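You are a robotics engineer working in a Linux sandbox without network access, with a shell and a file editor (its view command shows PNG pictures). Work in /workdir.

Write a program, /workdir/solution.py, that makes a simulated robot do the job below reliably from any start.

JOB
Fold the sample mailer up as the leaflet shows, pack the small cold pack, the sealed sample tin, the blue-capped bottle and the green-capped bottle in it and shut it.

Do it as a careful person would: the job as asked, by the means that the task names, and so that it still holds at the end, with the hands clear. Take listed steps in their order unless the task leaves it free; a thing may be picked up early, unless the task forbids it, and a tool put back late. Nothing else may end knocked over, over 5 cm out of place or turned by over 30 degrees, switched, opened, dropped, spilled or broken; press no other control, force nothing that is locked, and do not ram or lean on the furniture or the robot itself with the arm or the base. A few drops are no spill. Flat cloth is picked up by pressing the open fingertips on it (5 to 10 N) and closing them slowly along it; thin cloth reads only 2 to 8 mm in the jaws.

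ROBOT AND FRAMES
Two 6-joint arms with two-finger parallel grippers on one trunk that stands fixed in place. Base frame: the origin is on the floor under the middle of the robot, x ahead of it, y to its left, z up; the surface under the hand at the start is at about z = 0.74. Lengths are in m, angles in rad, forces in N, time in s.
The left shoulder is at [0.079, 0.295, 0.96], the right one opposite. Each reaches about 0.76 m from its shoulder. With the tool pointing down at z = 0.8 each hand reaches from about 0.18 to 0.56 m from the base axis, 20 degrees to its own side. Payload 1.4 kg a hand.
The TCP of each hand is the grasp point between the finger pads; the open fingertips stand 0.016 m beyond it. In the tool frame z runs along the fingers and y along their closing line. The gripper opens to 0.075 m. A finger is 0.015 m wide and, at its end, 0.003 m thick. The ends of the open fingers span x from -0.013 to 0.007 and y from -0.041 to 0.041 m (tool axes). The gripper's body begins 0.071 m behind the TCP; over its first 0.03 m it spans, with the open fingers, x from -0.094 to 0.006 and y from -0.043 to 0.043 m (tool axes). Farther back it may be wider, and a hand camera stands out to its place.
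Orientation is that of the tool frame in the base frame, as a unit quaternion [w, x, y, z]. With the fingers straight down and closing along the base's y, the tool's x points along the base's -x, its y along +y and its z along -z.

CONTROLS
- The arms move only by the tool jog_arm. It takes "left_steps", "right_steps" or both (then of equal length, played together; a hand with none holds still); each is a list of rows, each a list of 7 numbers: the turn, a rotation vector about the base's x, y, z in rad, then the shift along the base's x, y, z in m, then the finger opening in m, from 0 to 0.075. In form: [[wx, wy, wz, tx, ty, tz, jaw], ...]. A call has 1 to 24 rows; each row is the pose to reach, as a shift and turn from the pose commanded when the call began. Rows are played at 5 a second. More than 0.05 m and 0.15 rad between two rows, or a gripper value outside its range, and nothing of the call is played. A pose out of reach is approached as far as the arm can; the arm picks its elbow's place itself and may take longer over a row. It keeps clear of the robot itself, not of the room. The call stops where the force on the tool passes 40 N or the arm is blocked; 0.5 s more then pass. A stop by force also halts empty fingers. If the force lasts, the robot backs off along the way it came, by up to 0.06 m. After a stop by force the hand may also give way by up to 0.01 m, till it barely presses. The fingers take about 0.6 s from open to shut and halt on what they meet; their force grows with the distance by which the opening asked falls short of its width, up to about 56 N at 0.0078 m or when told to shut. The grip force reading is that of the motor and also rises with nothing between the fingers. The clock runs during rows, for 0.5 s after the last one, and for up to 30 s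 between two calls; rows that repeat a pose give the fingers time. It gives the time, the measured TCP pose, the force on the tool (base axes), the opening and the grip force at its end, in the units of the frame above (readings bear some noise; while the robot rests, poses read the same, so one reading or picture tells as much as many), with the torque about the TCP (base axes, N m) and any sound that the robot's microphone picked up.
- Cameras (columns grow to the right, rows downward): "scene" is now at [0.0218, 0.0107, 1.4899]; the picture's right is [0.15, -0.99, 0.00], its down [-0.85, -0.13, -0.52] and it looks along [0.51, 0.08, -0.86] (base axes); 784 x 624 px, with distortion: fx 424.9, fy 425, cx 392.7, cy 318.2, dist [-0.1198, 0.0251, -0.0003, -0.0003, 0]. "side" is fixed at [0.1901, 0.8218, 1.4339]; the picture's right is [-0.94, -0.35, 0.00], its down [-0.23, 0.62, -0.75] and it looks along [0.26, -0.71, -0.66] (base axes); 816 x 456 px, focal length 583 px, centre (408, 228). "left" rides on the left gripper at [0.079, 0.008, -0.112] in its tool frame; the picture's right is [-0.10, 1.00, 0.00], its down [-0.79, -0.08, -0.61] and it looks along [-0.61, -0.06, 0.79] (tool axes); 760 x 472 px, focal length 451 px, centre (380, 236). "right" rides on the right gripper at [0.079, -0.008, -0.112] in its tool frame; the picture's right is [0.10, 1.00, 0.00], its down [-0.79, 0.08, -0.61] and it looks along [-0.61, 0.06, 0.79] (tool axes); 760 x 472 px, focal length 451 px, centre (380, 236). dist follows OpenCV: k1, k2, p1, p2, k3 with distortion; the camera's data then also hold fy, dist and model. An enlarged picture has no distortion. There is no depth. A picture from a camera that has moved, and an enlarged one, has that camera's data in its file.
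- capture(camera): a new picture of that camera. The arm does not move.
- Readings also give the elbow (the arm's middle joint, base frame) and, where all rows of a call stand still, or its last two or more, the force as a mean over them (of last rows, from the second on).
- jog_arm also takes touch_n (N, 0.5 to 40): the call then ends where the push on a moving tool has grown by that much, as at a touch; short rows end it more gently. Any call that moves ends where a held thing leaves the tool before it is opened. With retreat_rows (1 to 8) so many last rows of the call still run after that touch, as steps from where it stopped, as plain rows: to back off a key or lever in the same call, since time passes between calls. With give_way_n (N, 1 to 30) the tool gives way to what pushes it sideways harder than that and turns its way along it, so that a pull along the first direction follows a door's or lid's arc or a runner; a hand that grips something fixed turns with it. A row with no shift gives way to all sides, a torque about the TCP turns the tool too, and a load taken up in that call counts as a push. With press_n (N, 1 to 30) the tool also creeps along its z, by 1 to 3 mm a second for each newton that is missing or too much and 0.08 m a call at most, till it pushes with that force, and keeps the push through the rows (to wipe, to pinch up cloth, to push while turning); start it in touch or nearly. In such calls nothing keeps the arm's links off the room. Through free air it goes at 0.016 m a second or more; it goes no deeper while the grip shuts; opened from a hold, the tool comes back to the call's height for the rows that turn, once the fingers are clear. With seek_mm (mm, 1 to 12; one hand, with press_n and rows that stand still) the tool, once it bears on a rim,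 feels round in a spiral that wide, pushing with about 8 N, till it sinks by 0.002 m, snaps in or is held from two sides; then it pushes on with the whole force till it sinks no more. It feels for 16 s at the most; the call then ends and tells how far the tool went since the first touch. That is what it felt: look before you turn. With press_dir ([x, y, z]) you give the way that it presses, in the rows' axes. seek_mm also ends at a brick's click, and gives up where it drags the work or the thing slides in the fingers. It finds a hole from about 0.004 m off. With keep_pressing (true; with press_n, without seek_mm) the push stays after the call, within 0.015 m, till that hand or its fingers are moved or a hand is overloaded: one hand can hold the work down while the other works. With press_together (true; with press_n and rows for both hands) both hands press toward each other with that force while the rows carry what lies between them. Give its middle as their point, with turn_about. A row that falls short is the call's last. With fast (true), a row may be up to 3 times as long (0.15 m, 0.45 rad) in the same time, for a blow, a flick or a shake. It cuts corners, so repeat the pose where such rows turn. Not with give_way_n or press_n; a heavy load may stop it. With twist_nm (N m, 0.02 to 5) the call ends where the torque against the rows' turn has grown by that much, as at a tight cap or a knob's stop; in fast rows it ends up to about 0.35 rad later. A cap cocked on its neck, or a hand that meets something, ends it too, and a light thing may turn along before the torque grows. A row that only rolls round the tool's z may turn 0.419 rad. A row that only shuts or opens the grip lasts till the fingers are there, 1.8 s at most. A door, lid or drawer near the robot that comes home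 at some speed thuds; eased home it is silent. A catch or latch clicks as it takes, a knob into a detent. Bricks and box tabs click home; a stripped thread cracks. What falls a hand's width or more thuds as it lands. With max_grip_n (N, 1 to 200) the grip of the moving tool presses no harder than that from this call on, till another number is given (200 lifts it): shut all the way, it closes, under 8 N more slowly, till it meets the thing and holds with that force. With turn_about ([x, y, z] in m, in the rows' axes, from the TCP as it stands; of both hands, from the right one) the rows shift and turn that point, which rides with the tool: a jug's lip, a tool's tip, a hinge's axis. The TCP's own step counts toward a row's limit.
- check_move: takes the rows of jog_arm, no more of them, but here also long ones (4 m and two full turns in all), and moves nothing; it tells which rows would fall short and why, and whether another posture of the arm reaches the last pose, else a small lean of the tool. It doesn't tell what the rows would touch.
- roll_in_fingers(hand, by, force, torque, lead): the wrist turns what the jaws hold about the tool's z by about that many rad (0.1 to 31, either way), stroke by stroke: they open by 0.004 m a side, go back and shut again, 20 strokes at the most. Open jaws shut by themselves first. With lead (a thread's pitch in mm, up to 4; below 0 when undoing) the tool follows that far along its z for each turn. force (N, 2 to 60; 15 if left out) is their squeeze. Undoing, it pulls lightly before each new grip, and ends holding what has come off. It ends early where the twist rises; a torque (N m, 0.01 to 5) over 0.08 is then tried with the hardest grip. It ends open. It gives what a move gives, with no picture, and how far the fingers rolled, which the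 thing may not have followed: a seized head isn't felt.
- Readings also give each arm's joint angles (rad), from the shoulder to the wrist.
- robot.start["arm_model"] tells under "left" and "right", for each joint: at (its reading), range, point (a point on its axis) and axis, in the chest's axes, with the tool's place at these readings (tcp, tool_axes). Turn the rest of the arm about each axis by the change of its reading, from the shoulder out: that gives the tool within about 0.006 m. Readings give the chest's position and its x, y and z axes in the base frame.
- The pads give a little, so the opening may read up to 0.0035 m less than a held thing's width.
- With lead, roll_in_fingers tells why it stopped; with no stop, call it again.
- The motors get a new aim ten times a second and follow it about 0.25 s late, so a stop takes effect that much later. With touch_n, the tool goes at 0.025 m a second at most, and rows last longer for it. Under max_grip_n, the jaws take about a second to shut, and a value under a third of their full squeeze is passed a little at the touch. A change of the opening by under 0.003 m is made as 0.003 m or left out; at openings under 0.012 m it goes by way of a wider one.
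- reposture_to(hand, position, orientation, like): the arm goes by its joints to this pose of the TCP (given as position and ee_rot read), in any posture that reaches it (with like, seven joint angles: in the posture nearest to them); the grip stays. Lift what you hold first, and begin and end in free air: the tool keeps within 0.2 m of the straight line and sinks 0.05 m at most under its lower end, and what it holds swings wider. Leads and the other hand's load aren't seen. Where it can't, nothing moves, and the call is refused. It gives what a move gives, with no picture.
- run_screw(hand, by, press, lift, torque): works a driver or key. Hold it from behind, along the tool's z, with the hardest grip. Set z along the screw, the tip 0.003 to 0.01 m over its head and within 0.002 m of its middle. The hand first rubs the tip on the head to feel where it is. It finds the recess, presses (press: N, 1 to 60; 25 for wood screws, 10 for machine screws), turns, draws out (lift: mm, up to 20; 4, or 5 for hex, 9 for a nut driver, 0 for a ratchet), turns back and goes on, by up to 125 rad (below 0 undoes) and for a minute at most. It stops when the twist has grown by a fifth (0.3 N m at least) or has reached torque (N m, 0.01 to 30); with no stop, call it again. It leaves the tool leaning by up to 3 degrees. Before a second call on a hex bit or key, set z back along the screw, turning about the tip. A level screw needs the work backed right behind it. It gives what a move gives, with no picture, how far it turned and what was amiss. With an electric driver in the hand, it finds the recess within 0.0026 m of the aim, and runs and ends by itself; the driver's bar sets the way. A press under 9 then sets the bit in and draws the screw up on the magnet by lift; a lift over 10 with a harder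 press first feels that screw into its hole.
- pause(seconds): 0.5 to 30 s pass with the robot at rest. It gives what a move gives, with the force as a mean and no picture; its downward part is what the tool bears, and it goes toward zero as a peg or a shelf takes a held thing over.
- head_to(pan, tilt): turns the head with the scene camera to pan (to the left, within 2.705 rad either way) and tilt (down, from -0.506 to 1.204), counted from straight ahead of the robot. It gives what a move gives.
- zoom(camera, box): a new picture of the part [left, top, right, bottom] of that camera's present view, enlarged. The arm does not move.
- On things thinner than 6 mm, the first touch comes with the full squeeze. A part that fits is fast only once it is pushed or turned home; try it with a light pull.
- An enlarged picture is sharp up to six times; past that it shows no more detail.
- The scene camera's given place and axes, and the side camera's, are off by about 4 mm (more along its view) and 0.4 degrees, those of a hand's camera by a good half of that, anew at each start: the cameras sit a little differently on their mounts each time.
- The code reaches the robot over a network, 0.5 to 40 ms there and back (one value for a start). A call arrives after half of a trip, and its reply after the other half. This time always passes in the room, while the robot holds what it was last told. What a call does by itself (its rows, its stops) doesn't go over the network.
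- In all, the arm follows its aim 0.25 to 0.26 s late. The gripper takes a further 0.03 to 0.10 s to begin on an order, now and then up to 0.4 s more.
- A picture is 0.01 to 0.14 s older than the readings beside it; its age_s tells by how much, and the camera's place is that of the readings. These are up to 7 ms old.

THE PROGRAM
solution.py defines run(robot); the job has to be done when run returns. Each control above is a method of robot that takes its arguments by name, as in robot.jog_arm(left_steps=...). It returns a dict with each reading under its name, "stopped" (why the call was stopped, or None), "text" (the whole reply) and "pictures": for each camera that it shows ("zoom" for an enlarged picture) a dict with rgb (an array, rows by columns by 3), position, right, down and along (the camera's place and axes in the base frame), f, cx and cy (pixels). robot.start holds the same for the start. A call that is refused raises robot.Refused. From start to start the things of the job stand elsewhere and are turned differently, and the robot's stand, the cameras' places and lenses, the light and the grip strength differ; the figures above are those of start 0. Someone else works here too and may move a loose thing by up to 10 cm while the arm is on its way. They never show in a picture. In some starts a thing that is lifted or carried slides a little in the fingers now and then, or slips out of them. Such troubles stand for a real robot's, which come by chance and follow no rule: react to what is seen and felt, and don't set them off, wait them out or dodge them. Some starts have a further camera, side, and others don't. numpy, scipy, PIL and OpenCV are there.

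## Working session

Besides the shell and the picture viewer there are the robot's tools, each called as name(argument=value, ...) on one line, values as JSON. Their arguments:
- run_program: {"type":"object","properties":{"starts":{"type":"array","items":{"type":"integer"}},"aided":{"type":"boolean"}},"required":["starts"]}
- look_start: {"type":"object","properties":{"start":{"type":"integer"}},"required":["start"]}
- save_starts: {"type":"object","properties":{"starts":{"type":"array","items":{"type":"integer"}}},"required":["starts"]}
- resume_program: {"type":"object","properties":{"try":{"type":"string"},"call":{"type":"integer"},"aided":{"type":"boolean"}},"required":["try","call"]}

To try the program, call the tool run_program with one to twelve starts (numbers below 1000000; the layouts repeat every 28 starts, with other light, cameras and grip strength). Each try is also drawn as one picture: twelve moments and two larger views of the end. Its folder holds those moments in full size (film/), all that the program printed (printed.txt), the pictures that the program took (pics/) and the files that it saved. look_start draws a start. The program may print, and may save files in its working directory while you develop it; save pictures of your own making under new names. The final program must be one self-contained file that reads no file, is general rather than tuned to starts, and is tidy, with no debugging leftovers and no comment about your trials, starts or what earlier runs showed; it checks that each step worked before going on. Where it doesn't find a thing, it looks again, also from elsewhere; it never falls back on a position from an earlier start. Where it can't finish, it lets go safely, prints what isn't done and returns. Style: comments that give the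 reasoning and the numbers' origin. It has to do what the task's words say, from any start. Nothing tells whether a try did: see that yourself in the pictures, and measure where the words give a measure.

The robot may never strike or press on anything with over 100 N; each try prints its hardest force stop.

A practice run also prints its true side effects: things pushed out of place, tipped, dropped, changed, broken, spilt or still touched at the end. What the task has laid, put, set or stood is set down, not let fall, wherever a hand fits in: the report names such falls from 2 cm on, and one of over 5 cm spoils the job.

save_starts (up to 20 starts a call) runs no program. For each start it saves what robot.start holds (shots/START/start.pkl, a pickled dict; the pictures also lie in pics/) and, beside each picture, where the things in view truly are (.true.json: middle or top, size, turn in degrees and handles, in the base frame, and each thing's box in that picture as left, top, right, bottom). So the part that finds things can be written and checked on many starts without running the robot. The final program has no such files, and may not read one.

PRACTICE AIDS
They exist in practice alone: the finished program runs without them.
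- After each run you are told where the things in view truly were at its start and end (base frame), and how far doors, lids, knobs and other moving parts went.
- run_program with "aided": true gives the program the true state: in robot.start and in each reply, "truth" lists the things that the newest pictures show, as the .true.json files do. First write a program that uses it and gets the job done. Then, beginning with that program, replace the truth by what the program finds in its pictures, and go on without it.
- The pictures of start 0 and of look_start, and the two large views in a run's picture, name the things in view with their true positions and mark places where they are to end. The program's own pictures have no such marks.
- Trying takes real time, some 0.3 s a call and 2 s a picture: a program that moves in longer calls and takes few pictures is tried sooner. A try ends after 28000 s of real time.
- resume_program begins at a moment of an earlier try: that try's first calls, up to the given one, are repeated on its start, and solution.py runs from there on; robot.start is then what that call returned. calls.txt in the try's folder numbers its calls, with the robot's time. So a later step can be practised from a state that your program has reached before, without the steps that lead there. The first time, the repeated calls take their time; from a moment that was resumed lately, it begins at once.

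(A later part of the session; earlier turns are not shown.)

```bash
        late = {a: [(a.aim[0] + [lag + 0.006, 0, 0], None, None, a.push)] for a, lag in lags.items() if lag > 0.008}
        if late:
            rig.move(late, speed=0.06, hold=1)
        ends = {a: a.pose()[0] for a in rig.arms}
        rig.move({a: [(p, None, None, down / 2), (p + 0.002 * UP,), (p + 0.06 * UP,)] for a, p in ends.items()})
        # The blank slips a little, so the next look begins two thirds of the way along.
        box.origin, box.yaw = (box.origin + 2 * origin) / 3, (box.yaw + 2 * yaw) / 3

    def lift_edges(self):
        """The front wall and the flap are bent until their edges stand high enough for a fingertip to go under."""
        rig, box = self.rig, self.box
        # Of the two sides of the notch, the one nearer to x = 0.41 leaves the wrist more room to turn.
        far = box.origin[0] > 0.405
        for arm, panel, edge, need in ((rig.right, 'front wall', (-119.3, 30 if far else -40), 14),
                                       (rig.left, 'flap', (284, 20 if far else -20), 17)):
            box.loose.append(panel)
            self.until(lambda: box.angles[panel] > need, partial(self.span_fold, arm, edge),
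                       f'the {panel} could not be lifted', 7)

    def span_fold(self, arm, edge):
        """Bend a flat panel by the point edge of its free edge, with one open hand that spans its crease.

        The inner fingertip presses the next panel down, the outer pad grips the edge, and the hand rolls 40 degrees
        about the inner fingertip. A grip of 12 N lifts the edge and does not buckle the card.
        """
        rig, box = self.rig, self.box
        away = np.sign(edge[0]) * box.R[:, 0]
        axis = np.cross(away, UP)
        # The outer fingertip stands on the table, 3 mm (2.4 degrees) lower than the inner one.
        Q0 = rot(axis * np.radians(-2.4)) @ facing(away, 0, 12)
        s = -np.sign(Q0[:, 1] @ away)

        def inner(Q, jaw):
            return Q @ [0.007, s * jaw / 2, 0]
        pivot = box.at(*edge, 2) - 0.0705 * away
        p = pivot - inner(Q0, 0.075)
        rig.move({arm: [(p + 0.06 * UP, Q0, 0.075), (p + 0.007 * UP,)]})
        rig.settle(arm)
        rig.move({arm: [(p,), (None, None, None, wrench(-10 * UP, inner(Q0, 0)))]}, speed=0.012, hold=1)
        rig.go(arm, pivot - inner(Q0, 0.0705), push=wrench(-18 * UP, inner(Q0, 0.03)))
        rig.grip(arm, 5, force=12)
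        span, path = np.clip(arm.width, 0.066, 0.072), []
        print('  span', arm.width, end='')  #dev
        for turn in range(5, 41, 5):
            Q = rot(axis * np.radians(turn)) @ Q0
            # The crease takes 0.2 N m once it is bent by 25 degrees.
            push = wrench(-18 * UP, inner(Q, span)) + np.r_[0, 0, 0, 0.2 * min(turn / 25, 1) * axis]
            path.append((pivot - inner(Q, span), Q, 0, push))
        rig.move({arm: path}, hold=1)
        print('  top', arm.width)  #dev
        arm.jaw = 0.075
        rig.go(arm, push=arm.push, hold=1, max_grip_n=200)
        top = arm.aim[0]
        rig.move({arm: [(top + 0.002 * UP,), (top + 0.03 * UP + 0.005 * away,), (p + 0.06 * UP, Q0)]})
        self.park(arm)

    # ---------------------------------------------------------------------------------------- front and back walls

    def on_wall(self, end, angle, r, out, force=0):
        """A path's point: the shut fingertips r mm up the outer face of the front (end -1) or back wall (end 1)."""
        box, a = self.box, np.radians(angle)
        up, normal = np.array([end * np.cos(a), 0, np.sin(a)]), np.array([-end * np.sin(a), 0, np.cos(a)])
        # Half of the card, and as much of a fingertip's 3 mm as faces it.
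        clear = 1.5 + 3 * abs(np.sin(np.radians(angle + out)))
        p = box.at(*([54 * end, WALL_Y, 1.5] + r * up - clear * normal))
        return p, facing(end * box.R[:, 0], out), 0, force * box.R @ normal

    def wall_arc(self, end, first, last, rest):
        """The path that takes a wall from one angle to another; rest: where it would stay by itself."""
        # The hand leans out as far as the table allows, and behind the back wall as far as the lid needs.
        leans = ([25, 60, 140], [55, 55, 52]) if end < 0 else ([45, 90, 140], [70, 52, 44])
        path = []
        for angle in np.linspace(first, last, 2 + int(abs(last - first) / 12)):
            r = np.interp(angle, [60, 140], [56, 52])
            path.append(self.on_wall(end, angle, r, np.interp(angle, *leans), crease_force(angle, rest, r)))
        return path

    def press_base(self, arm, x, y, Q, force, come=(0, 0, 0)):
        """The shut fingertips come down, by way of this offset, and hold the base on the table."""
        rig = self.rig
        # The lowest corner of the leaning fingertips lies this far below their middle.
        p = self.box.at(x, y, 3) + (0.003 * abs(Q[2, 1]) + 0.007 * abs(Q[2, 0])) * UP
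        rig.move({arm: [(p + come + 0.1 * UP, Q, 0), (p + come + 0.012 * UP,), (p + 0.008 * UP,)]})
        rig.settle(arm, within=0.003)
        # Any faster, the hard touch would set off the robot's force stop.
        rig.move({arm: [(p - 0.001 * UP,), (None, None, None, -force * UP)]}, speed=0.012, hold=1)

    def let_up(self, arm, shift):
        p = arm.pose()[0]
        self.rig.move({arm: [(p,), (p + 0.008 * UP,), (p + shift,)]})

    def crease(self, arm, end, angle):
        """Push a wall on to this angle, hold it there, and let it come back.

        Held for a while, a crease keeps two thirds of its bend beyond 12 degrees; 155 leave a wall just past upright.
        """
        rig, box = self.rig, self.box
        Q, extra = arm.aim[1], 0
        for k in range(6):
            x, _, z = box.local(arm.pose()[0])
            r = np.hypot(end * x - 54, z - 1.5)
            now = np.degrees(np.arctan2(z - 1.5, end * x - 54) + 2 / r)
            print('  wall', round(now), round(r), round(extra, 1))  #dev
            if k and now > angle - 2:
                break
            # Half a newton more for each mm that is missing.
            extra = min(extra + (0.5 * np.radians(angle - now) * r if k else 0), 17)
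            p, _, _, push = self.on_wall(end, angle, np.clip(r, 48, 55), 45, crease_force(angle, 0, 52) + extra)
            rig.go(arm, p, Q, 0, push, speed=0.04, hold=1)
        rig.pause(25)
        rest = 0.667 * (angle - 12)
        rig.move({arm: self.wall_arc(end, angle - 8, rest - 20, rest + 10)}, speed=0.08)

    def raise_back(self):
        """The right hand holds the base. The left goes under the flap, swings lid and wall up, and pushes the wall."""
        rig, box, y = self.rig, self.box, WALL_Y
        left, right = rig.arms
        X, rest = box.R[:, 0], box.angles['back wall']
        rig.go(left, box.at(295, y, 80), facing(X, 58), 0)
        self.press_base(right, -28, y, facing(-X, 33), 22)
        if rest < 35:
            rig.go(left, box.at(295, y, 15))
            rig.settle(left)
            # The fingertip creeps outward as it goes: sliding inward, its friction would fold the lid's crease.
            swing = [self.on_wall(1, a, np.interp(a, [14, 108], [200, 208]), np.interp(a, [44, 108], [60, 45]), 1)
                     for a in np.linspace(14, 116, 10)]
            back = [self.on_wall(1, a, 205, out) for a, out in ((85, 52), (70, 58), (55, 64), (40, 68))]
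            rig.move({left: [(box.at(260, y, 12),)] + swing + back}, speed=0.09)
            rest = 42
        rig.go(left, box.at(190, y, 60), facing(X, 70), speed=0.09)
        rig.move({left: [(box.at(130, y, 36),)] + self.wall_arc(1, 40, 136, rest)}, speed=0.06)
        # Bent that far, the wall presses its ears on the side walls and leaves them, and the lid, bent backward.
        box.angles.update({'back wall': 88, 'lid': -22, 'left back ear': -43, 'right back ear': -43})
        self.crease(left, 1, 156)
        self.let_up(right, 0.1 * UP - 0.05 * X)
        rig.go(left, box.at(200, y, 90), facing(X, 55))
        self.park()

    def over_the_lid(self):
        """While the mailer lies across, the left hand's way from its own side to the base."""
        box = self.box
        return [(box.at(x, WALL_Y, 260), facing(box.R[:, 0], 0, 40)) for x in (190, -15)]

    def raise_front(self):
        """The left hand holds the base from above; the right goes under the front wall's edge and pushes it over."""
        rig, box, y = self.rig, self.box, WALL_Y
        left, right = rig.arms
        X, rest = box.R[:, 0], box.angles['front wall']
        rig.move({left: self.over_the_lid() + [(box.at(-15, y, 150), facing(X, 0, 22), 0)],
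                  right: [(box.at(-132, y, 60), facing(-X, 55), 0)]})
        # The left hand comes down clear of the standing lid and only then moves up to the back wall.
        self.press_base(left, 17, -10, facing(X, 0, 27), 15, come=-0.025 * X)
        # The edge stands 16 mm high or more; the fingertips' lowest corner passes 2 mm over the table.
        rig.move({right: [(box.at(-128, y, 50),), (box.at(-128, y, 14),)]})
        rig.settle(right, within=0.003)
        rig.go(right, box.at(-126, y, 7.5), speed=0.015)
        rig.settle(right)
        rig.go(right, box.at(-110, y, 9), speed=0.02)
        rig.move({right: self.wall_arc(-1, 25, 138, rest)}, speed=0.06)
        box.angles.update({'front wall': 92, 'left front ear': -43, 'right front ear': -43})
        self.crease(right, -1, 155)
        self.let_up(left, 0.1 * UP - 0.025 * X)
        rig.move({right: [(box.at(-140, -10, 80),), (PARK * [1, -1, 1], DOWN)], left: self.over_the_lid()[::-1]})
        self.park()

    def back_wall(self):
        self.box.loose += ['back wall', 'lid']
        self.until(lambda: self.box.angles['back wall'] > 78, self.raise_back, 'the back wall does not stand')

    def front_wall(self):
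        self.until(lambda: self.box.angles['front wall'] > 80, self.raise_front, 'the front wall does not stand')
        self.box.loose.remove('front wall')

    # ----------------------------------------------------------------------------- holding it by the front wall

    def on_front(self, arm, y):
        """The pose of a hand that pinches the upright front wall from above, 23 mm down from its edge."""
        box, tilt = self.box, ry(-2)
        return box.at(*([-54, y, 1.5] + tilt @ [0, 0, 42])), box.R @ tilt @ lean(arm, 25, 0, 90)

    def take_front(self, arm, y):
        rig = self.rig
        p, Q = self.on_front(arm, y)
        rig.move({arm: [(p - 0.06 * Q[:, 2], Q, 0.04), (p,)]})
        rig.settle(arm, within=0.003)
        rig.grip(arm, 4)
        # The card reads 2 mm between the pads.
        if not 0.0008 < arm.width < 0.006:
            raise Stopped('the front wall was missed')
        arm.load = self.box

    def unpinch(self, arm, jaw):
        """Open the fingers, give them time, and draw them back along their length."""
        p, Q = arm.aim
        arm.load = None
        self.rig.move({arm: [(None,), (None, None, jaw), (None,), (None,), (p - 0.06 * Q[:, 2],)]})

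    def square_up(self, within=0.015, degrees=5):
        """The left hand carries the mailer by its front wall to its home, with the lid away from the robot."""
        rig, box, arm, y = self.rig, self.box, self.rig.left, -20

        def go():
            if box.yaw > 30:
                rig.move({arm: self.over_the_lid() + [(box.at(-45, WALL_Y, 120), facing(box.R[:, 0], 0, 27))]})
            self.take_front(arm, y)
            path = []
            for origin, yaw in zip(np.linspace(box.origin, self.home, 12), np.linspace(box.yaw, 0, 12)):
                box.origin, box.yaw = origin, yaw
                p, Q = self.on_front(arm, y)
                path.append((p + 0.006 * UP, Q))
            rig.move({arm: path + [(p + 0.002 * UP,)]}, speed=0.08)
            rig.settle(arm, within=0.003)
            self.unpinch(arm, 0.03)
            self.park(arm)
        self.until(partial(box.lies_at, self.home, 0, within, degrees), go, 'the mailer could not be set square')

    def hold_for(self, worker, y=50):
        """The other hand pinches the front wall, y mm to its own side, and presses the mailer on the table."""
        arm = self.rig.other(worker)
        if self.holder is arm and arm.width > 0.0008:
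            return
        self.let_go()
        self.square_up(0.03, 10)
        self.take_front(arm, y * arm.side)
        self.rig.go(arm, push=-12 * UP)
        self.holder = arm
        self.look()
        self.held = self.box.local(arm.pose()[0]), self.box.yaw, arm.pose()[1]

    def follow(self):
        """The model goes with the hand that holds the mailer, as that hand gives way."""
        box, (p, Q), (point, yaw, Q0) = self.box, self.holder.pose(), self.held
        box.yaw = yaw + np.degrees(rotvec(Q @ Q0.T)[2])
        box.origin = np.r_[(p - box.R @ point / 1000)[:2], TABLE]

    def let_go(self):
        if self.holder:
            self.unpinch(self.holder, 0.03)
            self.park(self.holder)
            self.holder = None

    def come_near(self, arm):
        """With the mailer held by the other hand, this one comes to its side of it, in front of the lid's wing."""
        self.hold_for(arm)
        self.rig.go(arm, self.box.at(-20, 220 * arm.side, 125), self.box.R @ lean(arm, 35, 10, 30))

    # -------------------------------------------------------------------------------------------------------- ears

    def on_ear(self, arm, wall, angle, Q, r=41, pushing=True):
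        """A path's point: the shut fingertips r mm along the outer face of an ear of the front or back wall."""
        box, s, a, end = self.box, arm.side, np.radians(angle), 1 if wall == 'back' else -1
        # Pushed low, the ear bends and not its wall; the fingers stay above the flat side wall's 3 mm.
        r, z = np.interp(angle, [90, 150], [r, 38]), np.interp(angle, [80, 120], [22, 17])
        crease = np.array([end * (54 + z / np.tan(np.radians(box.angles[wall + ' wall']))), s * 100.2, z])
        out, normal = np.array([-end * np.sin(a), s * np.cos(a), 0]), np.array([-end * np.cos(a), -s * np.sin(a), 0])
        clear = 1.5 + 6 * abs(Q[:, 0] @ normal) + 3 * abs(Q[:, 1] @ normal)
        # An ear's crease is under a third as long as a wall's, and takes 1.5 N mm a degree.
        force = pushing * np.clip(angle + 25, 0, 22 + 0.35 * angle) * 1.5 / r
        return box.at(*(crease + r * out - clear * normal)), box.R @ Q, 0, force * box.R @ normal

    def start_back_ear(self, arm):
        """Bring the back ear forward with the hand held low, under the lid's wing; gives whether it came."""
        rig, box = self.rig, self.box
        aside, first = box.R @ [0, 0.05 * arm.side, 0], min(box.angles[arm.name + ' back ear'], 0)

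        def at(angle, r, pushing=True):
            return self.on_ear(arm, 'back', angle, lean(arm, 60, np.interp(angle, [-40, 0], [16, 8])), r, pushing)
        behind = box.at(71 - 45 * np.sin(np.radians(first)), 126 * arm.side, 22)
        rig.move({arm: [(behind + 1.4 * aside + 0.05 * UP, at(first, 36)[1], 0), (behind + aside,)]})
        rig.settle(arm, within=0.003)
        rig.move({arm: [(behind,), at(first, 36)]}, speed=0.05)
        rig.track(arm, [at(a, np.interp(a, [30, 90], [36, 32])) for a in np.linspace(first, 90, 9)[1:]], 0.05)
        print('  ear1', box.local(arm.pose()[0]), box.local(arm.aim[0]))  #dev
        # The fingertips are aimed at x = 22; if they are held back, the wall has given way instead of the ear.
        came = box.local(arm.pose()[0])[0] < 36
        rig.pause(1)
        arm.bias[:] = 0
        rig.move({arm: [at(a, 32, False) for a in (60, 30, 5)]}, speed=0.08)
        rig.go(arm, arm.aim[0] + 1.2 * aside + 0.02 * UP)
        return came

    def fold_ear(self, arm, wall):
        """Push an ear round into the mailer; held at 145 degrees, it comes back to about 86."""
        rig, box = self.rig, self.box
        aside = box.R @ [0, 0.05 * arm.side, 0]

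        def at(angle, pushing=True):
            # The hand keeps clear of the lid's wing at the back, and of the front wall's top at the front.
            Q = (lean(arm, 36, 27, 88) if wall == 'back' else
                 lean(arm, 42, np.interp(angle, [40, 140], [20, -8]), np.interp(angle, [90, 160], [90, 60])))
            return self.on_ear(arm, wall, angle, Q, pushing=pushing)
        if wall == 'back':
            first, last, wide = -5, 142, np.zeros(3)
            rig.go(arm, R=at(first)[1])
        else:
            first, last, wide = box.angles[arm.name + ' front ear'] - 22, 147, -0.014 * box.R[:, 0]
        p, Q = at(first)[:2]
        rig.move({arm: [(p + wide + aside + 0.04 * UP, Q, 0), (p + wide + 0.5 * aside + 0.003 * UP,), (p,)]}, speed=0.1)
        rig.track(arm, [at(a) for a in (*np.arange(first + 22, last - 8, 16), last, last)], 0.06)
        rig.pause(15)
        arm.bias[:] = 0
        rig.move({arm: [at(a, False) for a in (115, 90, 65)]}, speed=0.08)
        rig.go(arm, arm.aim[0] + 1.2 * aside + 0.04 * UP)

    def ear(self, arm, wall):
        box, ear = self.box, f'{arm.name} {wall} ear'

        def go():
            self.come_near(arm)
            if wall == 'front' or self.start_back_ear(arm):
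                self.fold_ear(arm, wall)
            self.park(arm)
            box.angles[ear] = 86
        # An ear that is in lies within the mailer's outline and keeps the expected angle; one that is not shows.
        self.look(ear)
        self.until(lambda: box.angles[ear] > 65, go, f'the {ear} does not stay in', panels=[ear])
        box.angles[ear] = 88

    # -------------------------------------------------------------------------------------------------- side walls

    def straighten(self, arm):
        """Draw the lid forward by its top, which brings a leaning back wall upright."""
        rig, box, s = self.rig, self.box, arm.side
        self.come_near(arm)
        rig.move({arm: [(box.at(0, 170 * s, 190), box.R @ lean(arm, 45, 38)), (box.at(150, 125 * s, 190),),
                        (box.at(150, 65 * s, 182),)]})
        rig.go(arm, box.at(55, 65 * s, 188), speed=0.08, hold=2)
        rig.move({arm: [(box.at(115, 65 * s, 186),), (box.at(115, 150 * s, 195),), (box.at(0, 200 * s, 150),)]},
                 speed=0.08)
        self.park(arm)

    def beside(self, arm, y, z, out, push=(0, 0), back=22, x=-8):
        """A path's point for the shut fingertips at the arm's own side wall; y and the push count outward."""
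        box, s = self.box, arm.side
        return box.at(x, s * y, z), box.R @ rx(-s * out) @ ry(-back) @ DOWN, 0, box.R @ [0, s * push[0], push[1]]

    def astride(self, arm, y, z, out, jaw, push=(0, 0), back=45):
        """As beside, for the open hand's inner fingertip. It leans back so that its palm is over the wall's top."""
        p, Q, _, push = self.beside(arm, y, z, out, push, back, 28)
        return p + arm.side * jaw / 2 * Q[:, 1], Q, jaw, push

    def swing_side(self, arm):
        """Swing the flat side up against the ears, and bend its upper part in over them."""
        rig, holder = self.rig, self.holder
        # The holder lifts the mailer, so that the fingertips can go under the side's edge (at y = 238).
        p = holder.aim[0]
        rig.move({arm: [self.beside(arm, y, z, 55, back=5, x=-22) for y, z in ((260, 70), (256, 13))],
                  holder: [(None,), (p + 0.028 * UP,)]})
        rig.settle(arm, holder, within=0.003)
        rig.go(arm, *self.beside(arm, 222, 10, 55, back=5, x=-22), speed=0.05)
        rig.move({holder: [(p,), (None, None, None, -12 * UP)]}, speed=0.04)
        self.follow()
        path = []
        for angle in np.linspace(10, 90, 8):
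            # About the outer wall's crease, with the fingertips near the inner wall's free edge.
            a, r = np.radians(angle), np.interp(angle, [10, 90], [121, 112])
            y, z = 103.3 + r * np.cos(a) + 4 * np.sin(a), 1.5 + r * np.sin(a) - 3 * np.cos(a)
            path.append(self.beside(arm, y, z, np.interp(angle, [50, 90], [55, 45]), (-np.sin(a), np.cos(a)),
                                    min(22, angle / 2), np.interp(angle, [10, 90], [-22, -8])))
        rig.move({arm: path}, speed=0.08)
        self.follow()
        path = []
        for angle in range(0, 106, 15):
            # About the outer wall's top. That crease has to break before the inner wall's, or it never bends.
            a = np.radians(angle)
            y, z = 103.3 - 38 * np.sin(a) + 4 * np.cos(a), 66.4 + 38 * np.cos(a) + 4 * np.sin(a)
            path.append(self.beside(arm, y, z, np.interp(angle, [0, 90], [45, 30]), (-3.5 * np.cos(a), -3.5 * np.sin(a))))
        rig.track(arm, path, 0.06)
        rig.pause(10)
        arm.bias[:] = 0
        rig.move({arm: [self.beside(arm, *point) for point in ((85, 95, 36), (125, 100, 45), (180, 82, 45))]}, speed=0.1)

    def roll_side(self, arm):
        """The open hand straddles the wall; its inner fingertip rolls the inner wall down as the jaws close in."""
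        rig = self.rig
        rig.go(arm, *self.astride(arm, 155, 102, 45, 0.07), hold=3)
        for part in ([(100, 102, 36, 0.07, (-1, -0.5)), (64, 94, 26, 0.07, (-1, -1.5))],
                     [(56, 78, 19, 0.07, (0, -2.5)), (54, 63, 12, 0.066, (0, -3))],
                     [(55, 44, 6, 0.054, (0, -3))], [(63, 30, 2, 0.044, (0, -2))], [(76, 22, 0, 0.03, (0, -1))]):
            self.follow()
            rig.track(arm, [self.astride(arm, *point) for point in part], 0.05)
        arm.bias[:] = 0
        rig.move({arm: [self.astride(arm, 86, 21, 0, 0.02), self.astride(arm, 91, 21, 0, 0.013)]})

    def seat_side(self, arm):
        """Squeeze the wall near its foot, and press its top with the palm, so that the tabs click into their slots."""
        rig, box, s = self.rig, self.box, arm.side
        for _ in range(3):
            rig.go(arm, *self.astride(arm, 99, 21, 0, 0), hold=5, max_grip_n=200)
            print('  squeezed', box.local(arm.pose()[0]), arm.width)  #dev
            # Outer wall, ear and inner wall are 9 mm together.
            if arm.width < 0.0105:
                break
            rig.go(arm, *self.astride(arm, 82, 20, 0, 0.024, (0, -3)), hold=2)
        # With the grip eased, and then opened, the inner wall can slide down between the pads.
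        p, Q = self.astride(arm, 99, 17, 0, 0, back=51)[:2]
        rig.go(arm, p, Q, push=wrench(-18 * UP, Q @ PALM), hold=3, max_grip_n=8)
        rig.go(arm, jaw=0.014, push=wrench(-22 * UP, Q @ PALM), hold=3)
        self.peek(box.at(0, 100 * s, 50), half=130)  #dev
        rig.move({arm: [(None, None, 0.026), (box.at(10, 99 * s, 100), Q), (box.at(-10, 160 * s, 120),)]}, max_grip_n=200)

    def side_wall(self, arm):
        box, clicks = self.box, self.rig.clicks
        outer, top, inner = panels = [arm.name + part for part in (' outer wall', ' wall top', ' inner wall')]
        locked = dict(zip(panels, (90, 87, 93)))

        def go():
            self.come_near(arm)
            if box.angles[outer] < 35 or box.angles[top] + box.angles[inner] < 35:
                self.swing_side(arm)
            self.roll_side(arm)
            self.seat_side(arm)
            self.park(arm)
            box.angles.update(locked)
        # A leaning back wall holds its ear up under the wall's top, and the tabs can't reach their slots.
        self.until(lambda: box.angles['back wall'] > 85, partial(self.straighten, arm), 'the back wall does not stand')
        self.until(lambda: box.angles[outer] > 83 and self.rig.clicks > clicks, go,
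                   f'the {arm.name} side wall does not lock', panels=panels)
        box.angles.update(locked)

    def side_walls(self):
        for arm in self.rig.arms:
            self.side_wall(arm)
        self.box.loose.remove('back wall')
        self.box.angles['back wall'] = 90

    # ----------------------------------------------------------------------------------------------------- packing

    def place(self, arm, item, back):
        """Carry the held thing over the side wall (66 mm high) and set it down on the mailer's floor."""
        rig, box, s = self.rig, self.box, arm.side
        entry, y, rise = item.berth
        z = rise + 1000 * (item.grip_z + BOARD)
        # Near a side wall the hand leans inward, a degree for each mm, as its fingers thicken toward their roots.
        Q, first, last = (box.R @ rx(k - np.clip(k, -62, 62)) @ ry(-back) @ DOWN for k in (0, entry, y))
        over = np.clip(entry, -63, 63)
        rig.move({arm: [(box.at(-10, 240 * s, 55), Q), (box.at(-10, 190 * s, 112),), (box.at(0, over, 110), first),
                        (box.at(0, over, 85),)]})
        rig.settle(arm)
        rig.go(arm, box.at(2, entry, 42), speed=0.06)
        rig.settle(arm)
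        rig.go(arm, box.at(2, entry, z + 4), speed=0.03)
        print('  lowered', box.local(arm.pose()[0]), box.local(arm.aim[0]), arm.width)  #dev
        if (arm.pose()[0] - arm.aim[0])[2] > 0.012:
            raise Stopped(f'the {item.name} is caught on something')
        # It goes a little toward the back, which leaves the flap room behind the front wall.
        rig.go(arm, box.at(8, y, z + 4), last, speed=0.03)
        rig.settle(arm)
        rig.go(arm, box.at(8, y, z), speed=0.015, hold=1)
        print('  placed', box.local(arm.pose()[0]), arm.width)  #dev
        arm.load, item.centre = None, box.at(8, y, 0)
        rig.go(arm, jaw=item.width + 0.006, hold=3)
        rig.go(arm, box.at(0, np.clip(y, -60, 60), 100), speed=0.08)
        rig.go(arm, box.at(-20, 200 * s, 130))

    def seen_inside(self, item):
        """How much of the thing's hues the head sees through the mailer's opening; 1 for its whole outline."""
        box = self.box
        opening = np.array([box.at(x, y, 66) for x in (-50, 50) for y in (-93, 93)])
        picture = self.picture(opening)
        seen = picture.cover(sum(picture.maps[hue] for hue, _, _ in item.parts), [opening])[0]
        print('  packed?', item.name, round(seen / picture.cover(np.ones_like(picture.light), item.solids(*box.origin[:2], 0))[0], 2))  #dev
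        return seen / picture.cover(np.ones_like(picture.light), item.solids(*box.origin[:2], 0))[0]

    def pack(self, item):
        def go():
            self.let_go()
            self.find_items([item])
            arm, back = self.pick(item)
            if back in PACKING_LEANS:
                self.place(arm, item, back)
            else:
                self.set_aside(arm, item, back)
            self.park(arm)
        # The front wall and a bottle's label hide up to half of a thing that is in.
        before = self.seen_inside(item)
        self.until(lambda: self.seen_inside(item) > before + 0.3, go, f'the {item.name} is not packed', 7)

    # ----------------------------------------------------------------------------------------- flap, wings and lid

    def bend_flap(self, arm):
        """Pinch the flap by its corner and roll it over; from 116 degrees it comes back to about 62."""
        rig, box, s = self.rig, self.box, arm.side
        x, z = unit([1, -s, 0]), unit([-1, -s, 0])

        def pinching(lid, flap):
            p, R = box.on('flap', (258, 62 * s, 1.5), lid=lid, flap=flap)
            return p, R @ np.c_[x, np.cross(z, x), z]
        # The lid leans back meanwhile, so that the hand need not go so low over the mailer.
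        first, bent, eased = (box.angles['lid'], box.angles['flap']), (-30, 116), (-22, 65)
        p, Q = pinching(*first)
        rig.move({arm: [(box.at(20, 200 * s, 200), box.R @ lean(arm, 45, 20, -40), 0.075),
                        (p + box.R @ [0, 0.06 * s, 0], Q), (p,)]})
        rig.settle(arm, within=0.003)
        rig.grip(arm, 5)
        rig.move({arm: [pinching(*a) for a in np.linspace(first, bent, 10)]})
        rig.settle(arm, within=0.003)
        rig.pause(3)
        arm.bias[:] = 0
        rig.move({arm: [pinching(*a) for a in np.linspace(bent, eased, 6)]})
        self.unpinch(arm, 0.04)
        rig.go(arm, box.at(20, 200 * s, 200), box.R @ lean(arm, 45, 20, 0))

    def flap(self):
        box, arm = self.box, self.rig.left

        def go():
            self.hold_for(arm, 40)
            self.bend_flap(arm)
            self.park(arm)
            box.angles['flap'] = 61
        self.until(lambda: box.angles['flap'] > 50, go, 'the flap does not stay bent')

    def break_wing(self, arm):
        """Pinch the wing and turn it once, which also brings the lid upright.

        A crease that has never been bent is five times as stiff: a mere push on the wing would fold the lid.
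        """
        rig, box, wing = self.rig, self.box, arm.name + ' wing'
        upright = box.on(wing, np.zeros(3), lid=0, **{wing: 0})[1]

        def pinching(lid, angle):
            p, R = box.on(wing, (170, 118 * arm.side, 1.5), lid=lid, **{wing: angle})
            return p, R @ upright.T @ box.R @ lean(arm, 66, 0, 90)
        # The hand comes from 15 degrees in front of the wing: pointing straight along y, its wrist would be stretched.
        first, bent, eased = (box.angles['lid'], 15), (10, 42), (1, 18)
        p, Q = pinching(*first)
        rig.move({arm: [(box.at(30, 215 * arm.side, 130), box.R @ lean(arm, 60, 10, 60), 0.06),
                        (p - 0.06 * Q[:, 2], Q), (p,)]})
        rig.settle(arm, within=0.003)
        rig.grip(arm, 4)
        print('  wing pinch', arm.width)  #dev
        rig.move({arm: [pinching(*a) for a in np.linspace(first, bent, 5)]}, hold=2)
        self.peek(box.at(60, 90 * arm.side, 110), half=170)  #dev
        rig.go(arm, *pinching(*eased))
        self.unpinch(arm, 0.02)
        self.peek(box.at(60, 90 * arm.side, 110), half=170)  #dev
        box.angles.update(zip(('lid', wing), eased))

    def on_wing(self, arm, y, n, jaw, push=(0, 0), lid=0):
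        """A path's point; y, n: how far the front pad's tip is outside the wing's crease and in front of the lid."""
        box, s = self.box, arm.side
        p, R = box.on('lid', (164, s * (91.6 + y), 1.5 + n), lid=lid)
        Q = box.R @ lean(arm, np.interp(y, [-20, 30], [75, 66]), 0, 90)
        return p + jaw / 2 * box.R[:, 0], Q, jaw, R @ [0, s * push[0], push[1]]

    def bend_wing(self, arm):
        """The front finger sweeps the wing round while the other stays behind the lid; then the two squeeze it."""
        rig, box, s = self.rig, self.box, arm.side
        lid = box.angles['lid']
        rig.move({arm: [(box.at(30, 215 * s, 130), box.R @ lean(arm, 60, 10, 60), 0.02),
                        self.on_wing(arm, 95, 10, 0.02, lid=lid), self.on_wing(arm, 85, -33, 0.02, lid=lid)]})
        rig.settle(arm, within=0.004)
        rig.go(arm, *self.on_wing(arm, 30, -33, 0.02, lid=lid), speed=0.08)
        rig.settle(arm, within=0.003)
        path = []
        for angle in range(10, 131, 20):
            a = np.radians(angle)
            out, normal = np.array([np.cos(a), np.sin(a)]), np.array([-np.sin(a), np.cos(a)])
            y, n = np.interp(angle, [30, 90], [31, 37]) * out - (1.5 + 3 * max(np.cos(a), 0)) * normal
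            # At first the push bends the lid forward too, by 15 degrees.
            path.append(self.on_wing(arm, y, n, np.interp(angle, [10, 70], [0.02, 0.075]),
                                     np.interp(angle, [10, 130], [1.5, 3]) * normal,
                                     np.interp(angle, [10, 90], [lid + 15, -5])))
        rig.track(arm, path + [self.on_wing(arm, -30, 24, 0.045, (-1.5, 0))], 0.06)
        # 18 mm at 30 mm from the crease make 156 degrees, which leave it at 90. Past 96 it would meet a bottle.
        rig.go(arm, *self.on_wing(arm, -30, 15, 0.018, (-1.5, 0)), speed=0.06, hold=20)
        self.peek(box.at(60, 90 * s, 110), half=170)  #dev
        arm.bias[:] = 0
        # The wing stands out 57 mm, so the wide-open fingers just pass it and the lid.
        rig.move({arm: [self.on_wing(arm, -25, 63, 0.075), self.on_wing(arm, 70, 63, 0.075),
                        (box.at(-10, 210 * s, 140), box.R @ lean(arm, 45, 15, 60))]}, speed=0.08)

    def wing(self, arm):
        box, wing = self.box, arm.name + ' wing'

        def go():
            self.hold_for(arm, 40)
            if box.angles[wing] < 12:
                self.break_wing(arm)
            self.bend_wing(arm)
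            self.park(arm)
            box.angles[wing] = 89
        # The wing's slanted edge finds its way inside the side wall from 80 degrees on.
        self.until(lambda: box.angles[wing] > 80, go, f'the {wing} does not stay bent', panels=[wing])

    def astride_lid(self, arm, back):
        """The hand with its jaws opening along the mailer's x, and the direction from the near finger to the far."""
        Q = self.box.R @ lean(arm, 28, back, 90)
        return Q, Q[:, 1] * np.sign(Q[:, 1] @ self.box.R[:, 0])

    def on_flap(self, arm, lid, flap, back, force=0, off=0):
        """A path's point: the near fingertip on the flap, the far one on the lid or, while that is steep, behind it."""
        box, (Q, across) = self.box, self.astride_lid(arm, back)
        p = box.on('flap', (264, 0, -off), lid=lid, flap=flap)[0]
        hinge, R = box.on('lid', (118.6, 0, 0), lid=lid)
        jaw = np.interp(flap, [91, 100], [0.075, min((hinge - p) @ R[:, 2] / (across @ R[:, 2]), 0.075)])
        return p + jaw / 2 * across, Q, jaw, force * unit(box.R[:, 0] - UP)

    def on_lid(self, arm, lid, force, back=10, jaw=0.06):
        """A path's point: the far fingertip on the lid, 31 mm from its front edge."""
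        Q, across = self.astride_lid(arm, back)
        return self.box.on('lid', (192, 0, 0), lid=lid)[0] - jaw / 2 * across, Q, jaw, -force * UP

    def back_up(self, arm):
        """The shut fingers stand behind the back wall, so that the mailer can't be pushed away."""
        box, s = self.box, arm.side
        self.rig.move({arm: [(box.at(85, 150 * s, 130), box.R @ lean(arm, 54, 0, 90), 0), (box.at(80, -15 * s, 48),),
                             (box.at(68, -15 * s, 48),)]})
        self.rig.settle(arm, within=0.002)

    def tuck(self, arm):
        """Bring the lid down with the flap bent in so far (114 degrees) that its edge passes inside the front wall."""
        rig, box, other = self.rig, self.box, self.rig.other(arm)
        lid, s = box.angles['lid'], other.side
        # A lid that is part of the way down already is not lifted again, as long as the flap can still go in.
        least = min(lid + 4, 44)
        p, Q = self.on_flap(arm, lid, min(box.angles['flap'], 55), np.interp(lid, [0, 50], [36, 18]), off=14)[:2]
        rig.go(other, box.at(-20, 200 * s, 140))
        # The other hand finds room behind the mailer once the lid leans forward by 25 degrees.
        if lid > 25:
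            self.back_up(other)
        rig.move({arm: [(box.at(0, 170 * arm.side, 220), Q, 0.075), (p + box.R @ [0, 0.13 * arm.side, 0.015],),
                        (p + 0.015 * UP,), (p,)]})
        rig.track(arm, [self.on_flap(arm, max(a, least), flap, np.interp(max(a, least), [0, 32], [32, 20]), force)
                        for a, flap, force in ((0, 76, 1), (15, 86, 2), (24, 94, 2.5), (32, 100, 3))], 0.06)
        if lid <= 25:
            self.back_up(other)
        rig.track(arm, [self.on_flap(arm, max(a, least), flap, back, 4) for a, flap, back in
                        ((40, 108, 25), (46, 113, 29), (50, 114, 32), (56, 114, 36), (62, 112, 40))], 0.05)
        self.peek(box.at(0, 0, 70), half=170)  #dev
        # The flap is in from 56 degrees on. The near finger rises off it while the far one keeps the lid down.
        rig.track(arm, [self.on_lid(arm, a, 4, back, jaw)
                        for a, back, jaw in ((68, 32, 0.041), (73, 22, 0.044), (78, 12, 0.05))], 0.05)
        self.peek(box.at(0, 0, 70), half=170)  #dev
        arm.bias[:] = 0
        rig.move({arm: [self.on_lid(arm, 84, 4)], other: [(box.at(85, -15 * s, 55),), (box.at(90, 150 * s, 130),)]},
                 speed=0.08)

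    def press_lid(self, arm, force):
        """Held down for a while, the lid's crease loses most of its spring, and the flap's friction keeps it shut."""
        rig = self.rig
        rig.move({arm: [self.on_lid(arm, 89, 4), self.on_lid(arm, 89, force)]}, speed=0.05, hold=2)
        print('  lid', self.box.local(arm.pose()[0]), arm.force)  #dev
        rig.pause(25)
        self.let_up(arm, 0.06 * UP)
        self.peek(self.box.at(0, 0, 50), half=170)  #dev

    def shut(self):
        rig, box, arm = self.rig, self.box, self.rig.right

        def done():
            # From the head, a lid that is over a third of the way down lies within the mailer's outline;
            # from then on the print on it tells its angle.
            box.angles['lid'] = box.printed_angle(self.picture(np.concatenate(box.solids()))) or min(box.angles['lid'], 35)
            return box.angles['lid'] > 86

        def go():
            self.let_go()
            self.look()
            # Only a flap that is inside the front wall keeps the lid down farther than 65 degrees.
            if box.angles['lid'] < 65:
                self.tuck(arm)
                self.press_lid(arm, 9)
            else:
                p, Q, jaw, _ = self.on_lid(arm, box.angles['lid'], 0)
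                rig.move({arm: [(p + 0.06 * UP, Q, jaw), (p + 0.012 * UP,)]})
                self.press_lid(arm, 18)
            self.park()
            box.angles.update({'lid': 90, 'flap': 89})
        self.until(done, go, 'the lid does not stay shut')


def run(robot):
    job = Job(robot)
    steps = job.steps()
    for k, (_, step) in enumerate(steps):
        try:
            step()
        except Failed as reason:
            job.retreat()
            print(f'Stopped, because {reason}. Not done: ' + '; '.join(name for name, _ in steps[k:]) + '.')
            return
    print('The mailer is folded, packed and shut.')
E
sed -i 's/^import re$/import re\nfrom contextlib import suppress\nfrom functools import partial/' dev/core.py
cat > dev/build.sh <<'E'
#!/bin/bash
cd /workdir; cat dev/core.py dev/see.py dev/model.py dev/blank.py dev/job.py dev/dbg.py dev/e_job.py "$@" > solution.py; python3 -m py_compile solution.py
E
cat > dev/final.sh <<'E'
#!/bin/bash
cd /workdir; cat dev/core.py dev/see.py dev/model.py dev/blank.py dev/job.py | grep -v '#dev$' > solution.py; python3 -m py_compile solution.py; awk 'length>120{print FILENAME": "FNR": "length}' solution.py; wc -l solution.py
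E
chmod +x dev/final.sh; dev/final.sh; python3 -m pyflakes solution.py 2>&1 | head
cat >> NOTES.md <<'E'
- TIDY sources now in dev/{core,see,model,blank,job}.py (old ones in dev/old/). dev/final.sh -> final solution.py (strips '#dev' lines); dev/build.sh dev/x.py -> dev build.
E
```

```text
solution.py: 1182: 121
solution.py: 1242: 124
solution.py: 1645: 122
solution.py: 1649: 121
solution.py: 1676: 122
solution.py: 1920: 123
1949 solution.py
python3.13: No module named pyflakes
```

```bash
cd /workdir; ls; ls dev; wc -l dev/*.py solution.py; cat dev/build.sh dev/final.sh
```

```text
__pycache__
dev
pics
runs
shots
solution.py
start0
blank.py
build.sh
core.py
core_070.py
core_073.py
core_075.py
dbg.py
dry.py
dryall.sh
e_cal.py
e_head.py
e_job.py
ed.py
final.sh
geo.py
job.py
job_065.py
job_068.py
job_070.py
job_073.py
job_075.py
lg.sh
lib0.py
looks.py
model.py
mont.py
off.py
offj.py
old
pics.py
pnp.py
refit.py
see.py
sumlog.py
x.py
x1.py
x2.py
x3.py
    77 dev/blank.py
   420 dev/core.py
   353 dev/core_070.py
   369 dev/core_073.py
   369 dev/core_075.py
    25 dev/dbg.py
    68 dev/dry.py
    15 dev/e_cal.py
    52 dev/e_head.py
    61 dev/e_job.py
    11 dev/ed.py
    72 dev/geo.py
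  1107 dev/job.py
   518 dev/job_065.py
   918 dev/job_068.py
  1013 dev/job_070.py
  1063 dev/job_073.py
  1089 dev/job_075.py
    74 dev/lib0.py
    22 dev/looks.py
   170 dev/model.py
    14 dev/mont.py
    18 dev/off.py
     9 dev/offj.py
     9 dev/pics.py
    48 dev/pnp.py
    17 dev/refit.py
   214 dev/see.py
    22 dev/sumlog.py
     4 dev/x.py
     4 dev/x1.py
     4 dev/x2.py
    13 dev/x3.py
  1949 solution.py
 10191 total
#!/bin/bash
cd /workdir; cat dev/core.py dev/see.py dev/model.py dev/blank.py dev/job.py dev/dbg.py dev/e_job.py "$@" > solution.py; python3 -m py_compile solution.py
#!/bin/bash
cd /workdir; cat dev/core.py dev/see.py dev/model.py dev/blank.py dev/job.py | grep -v '#dev$' > solution.py; python3 -m py_compile solution.py; awk 'length>120{print FILENAME": "FNR": "length}' solution.py; wc -l solution.py
```

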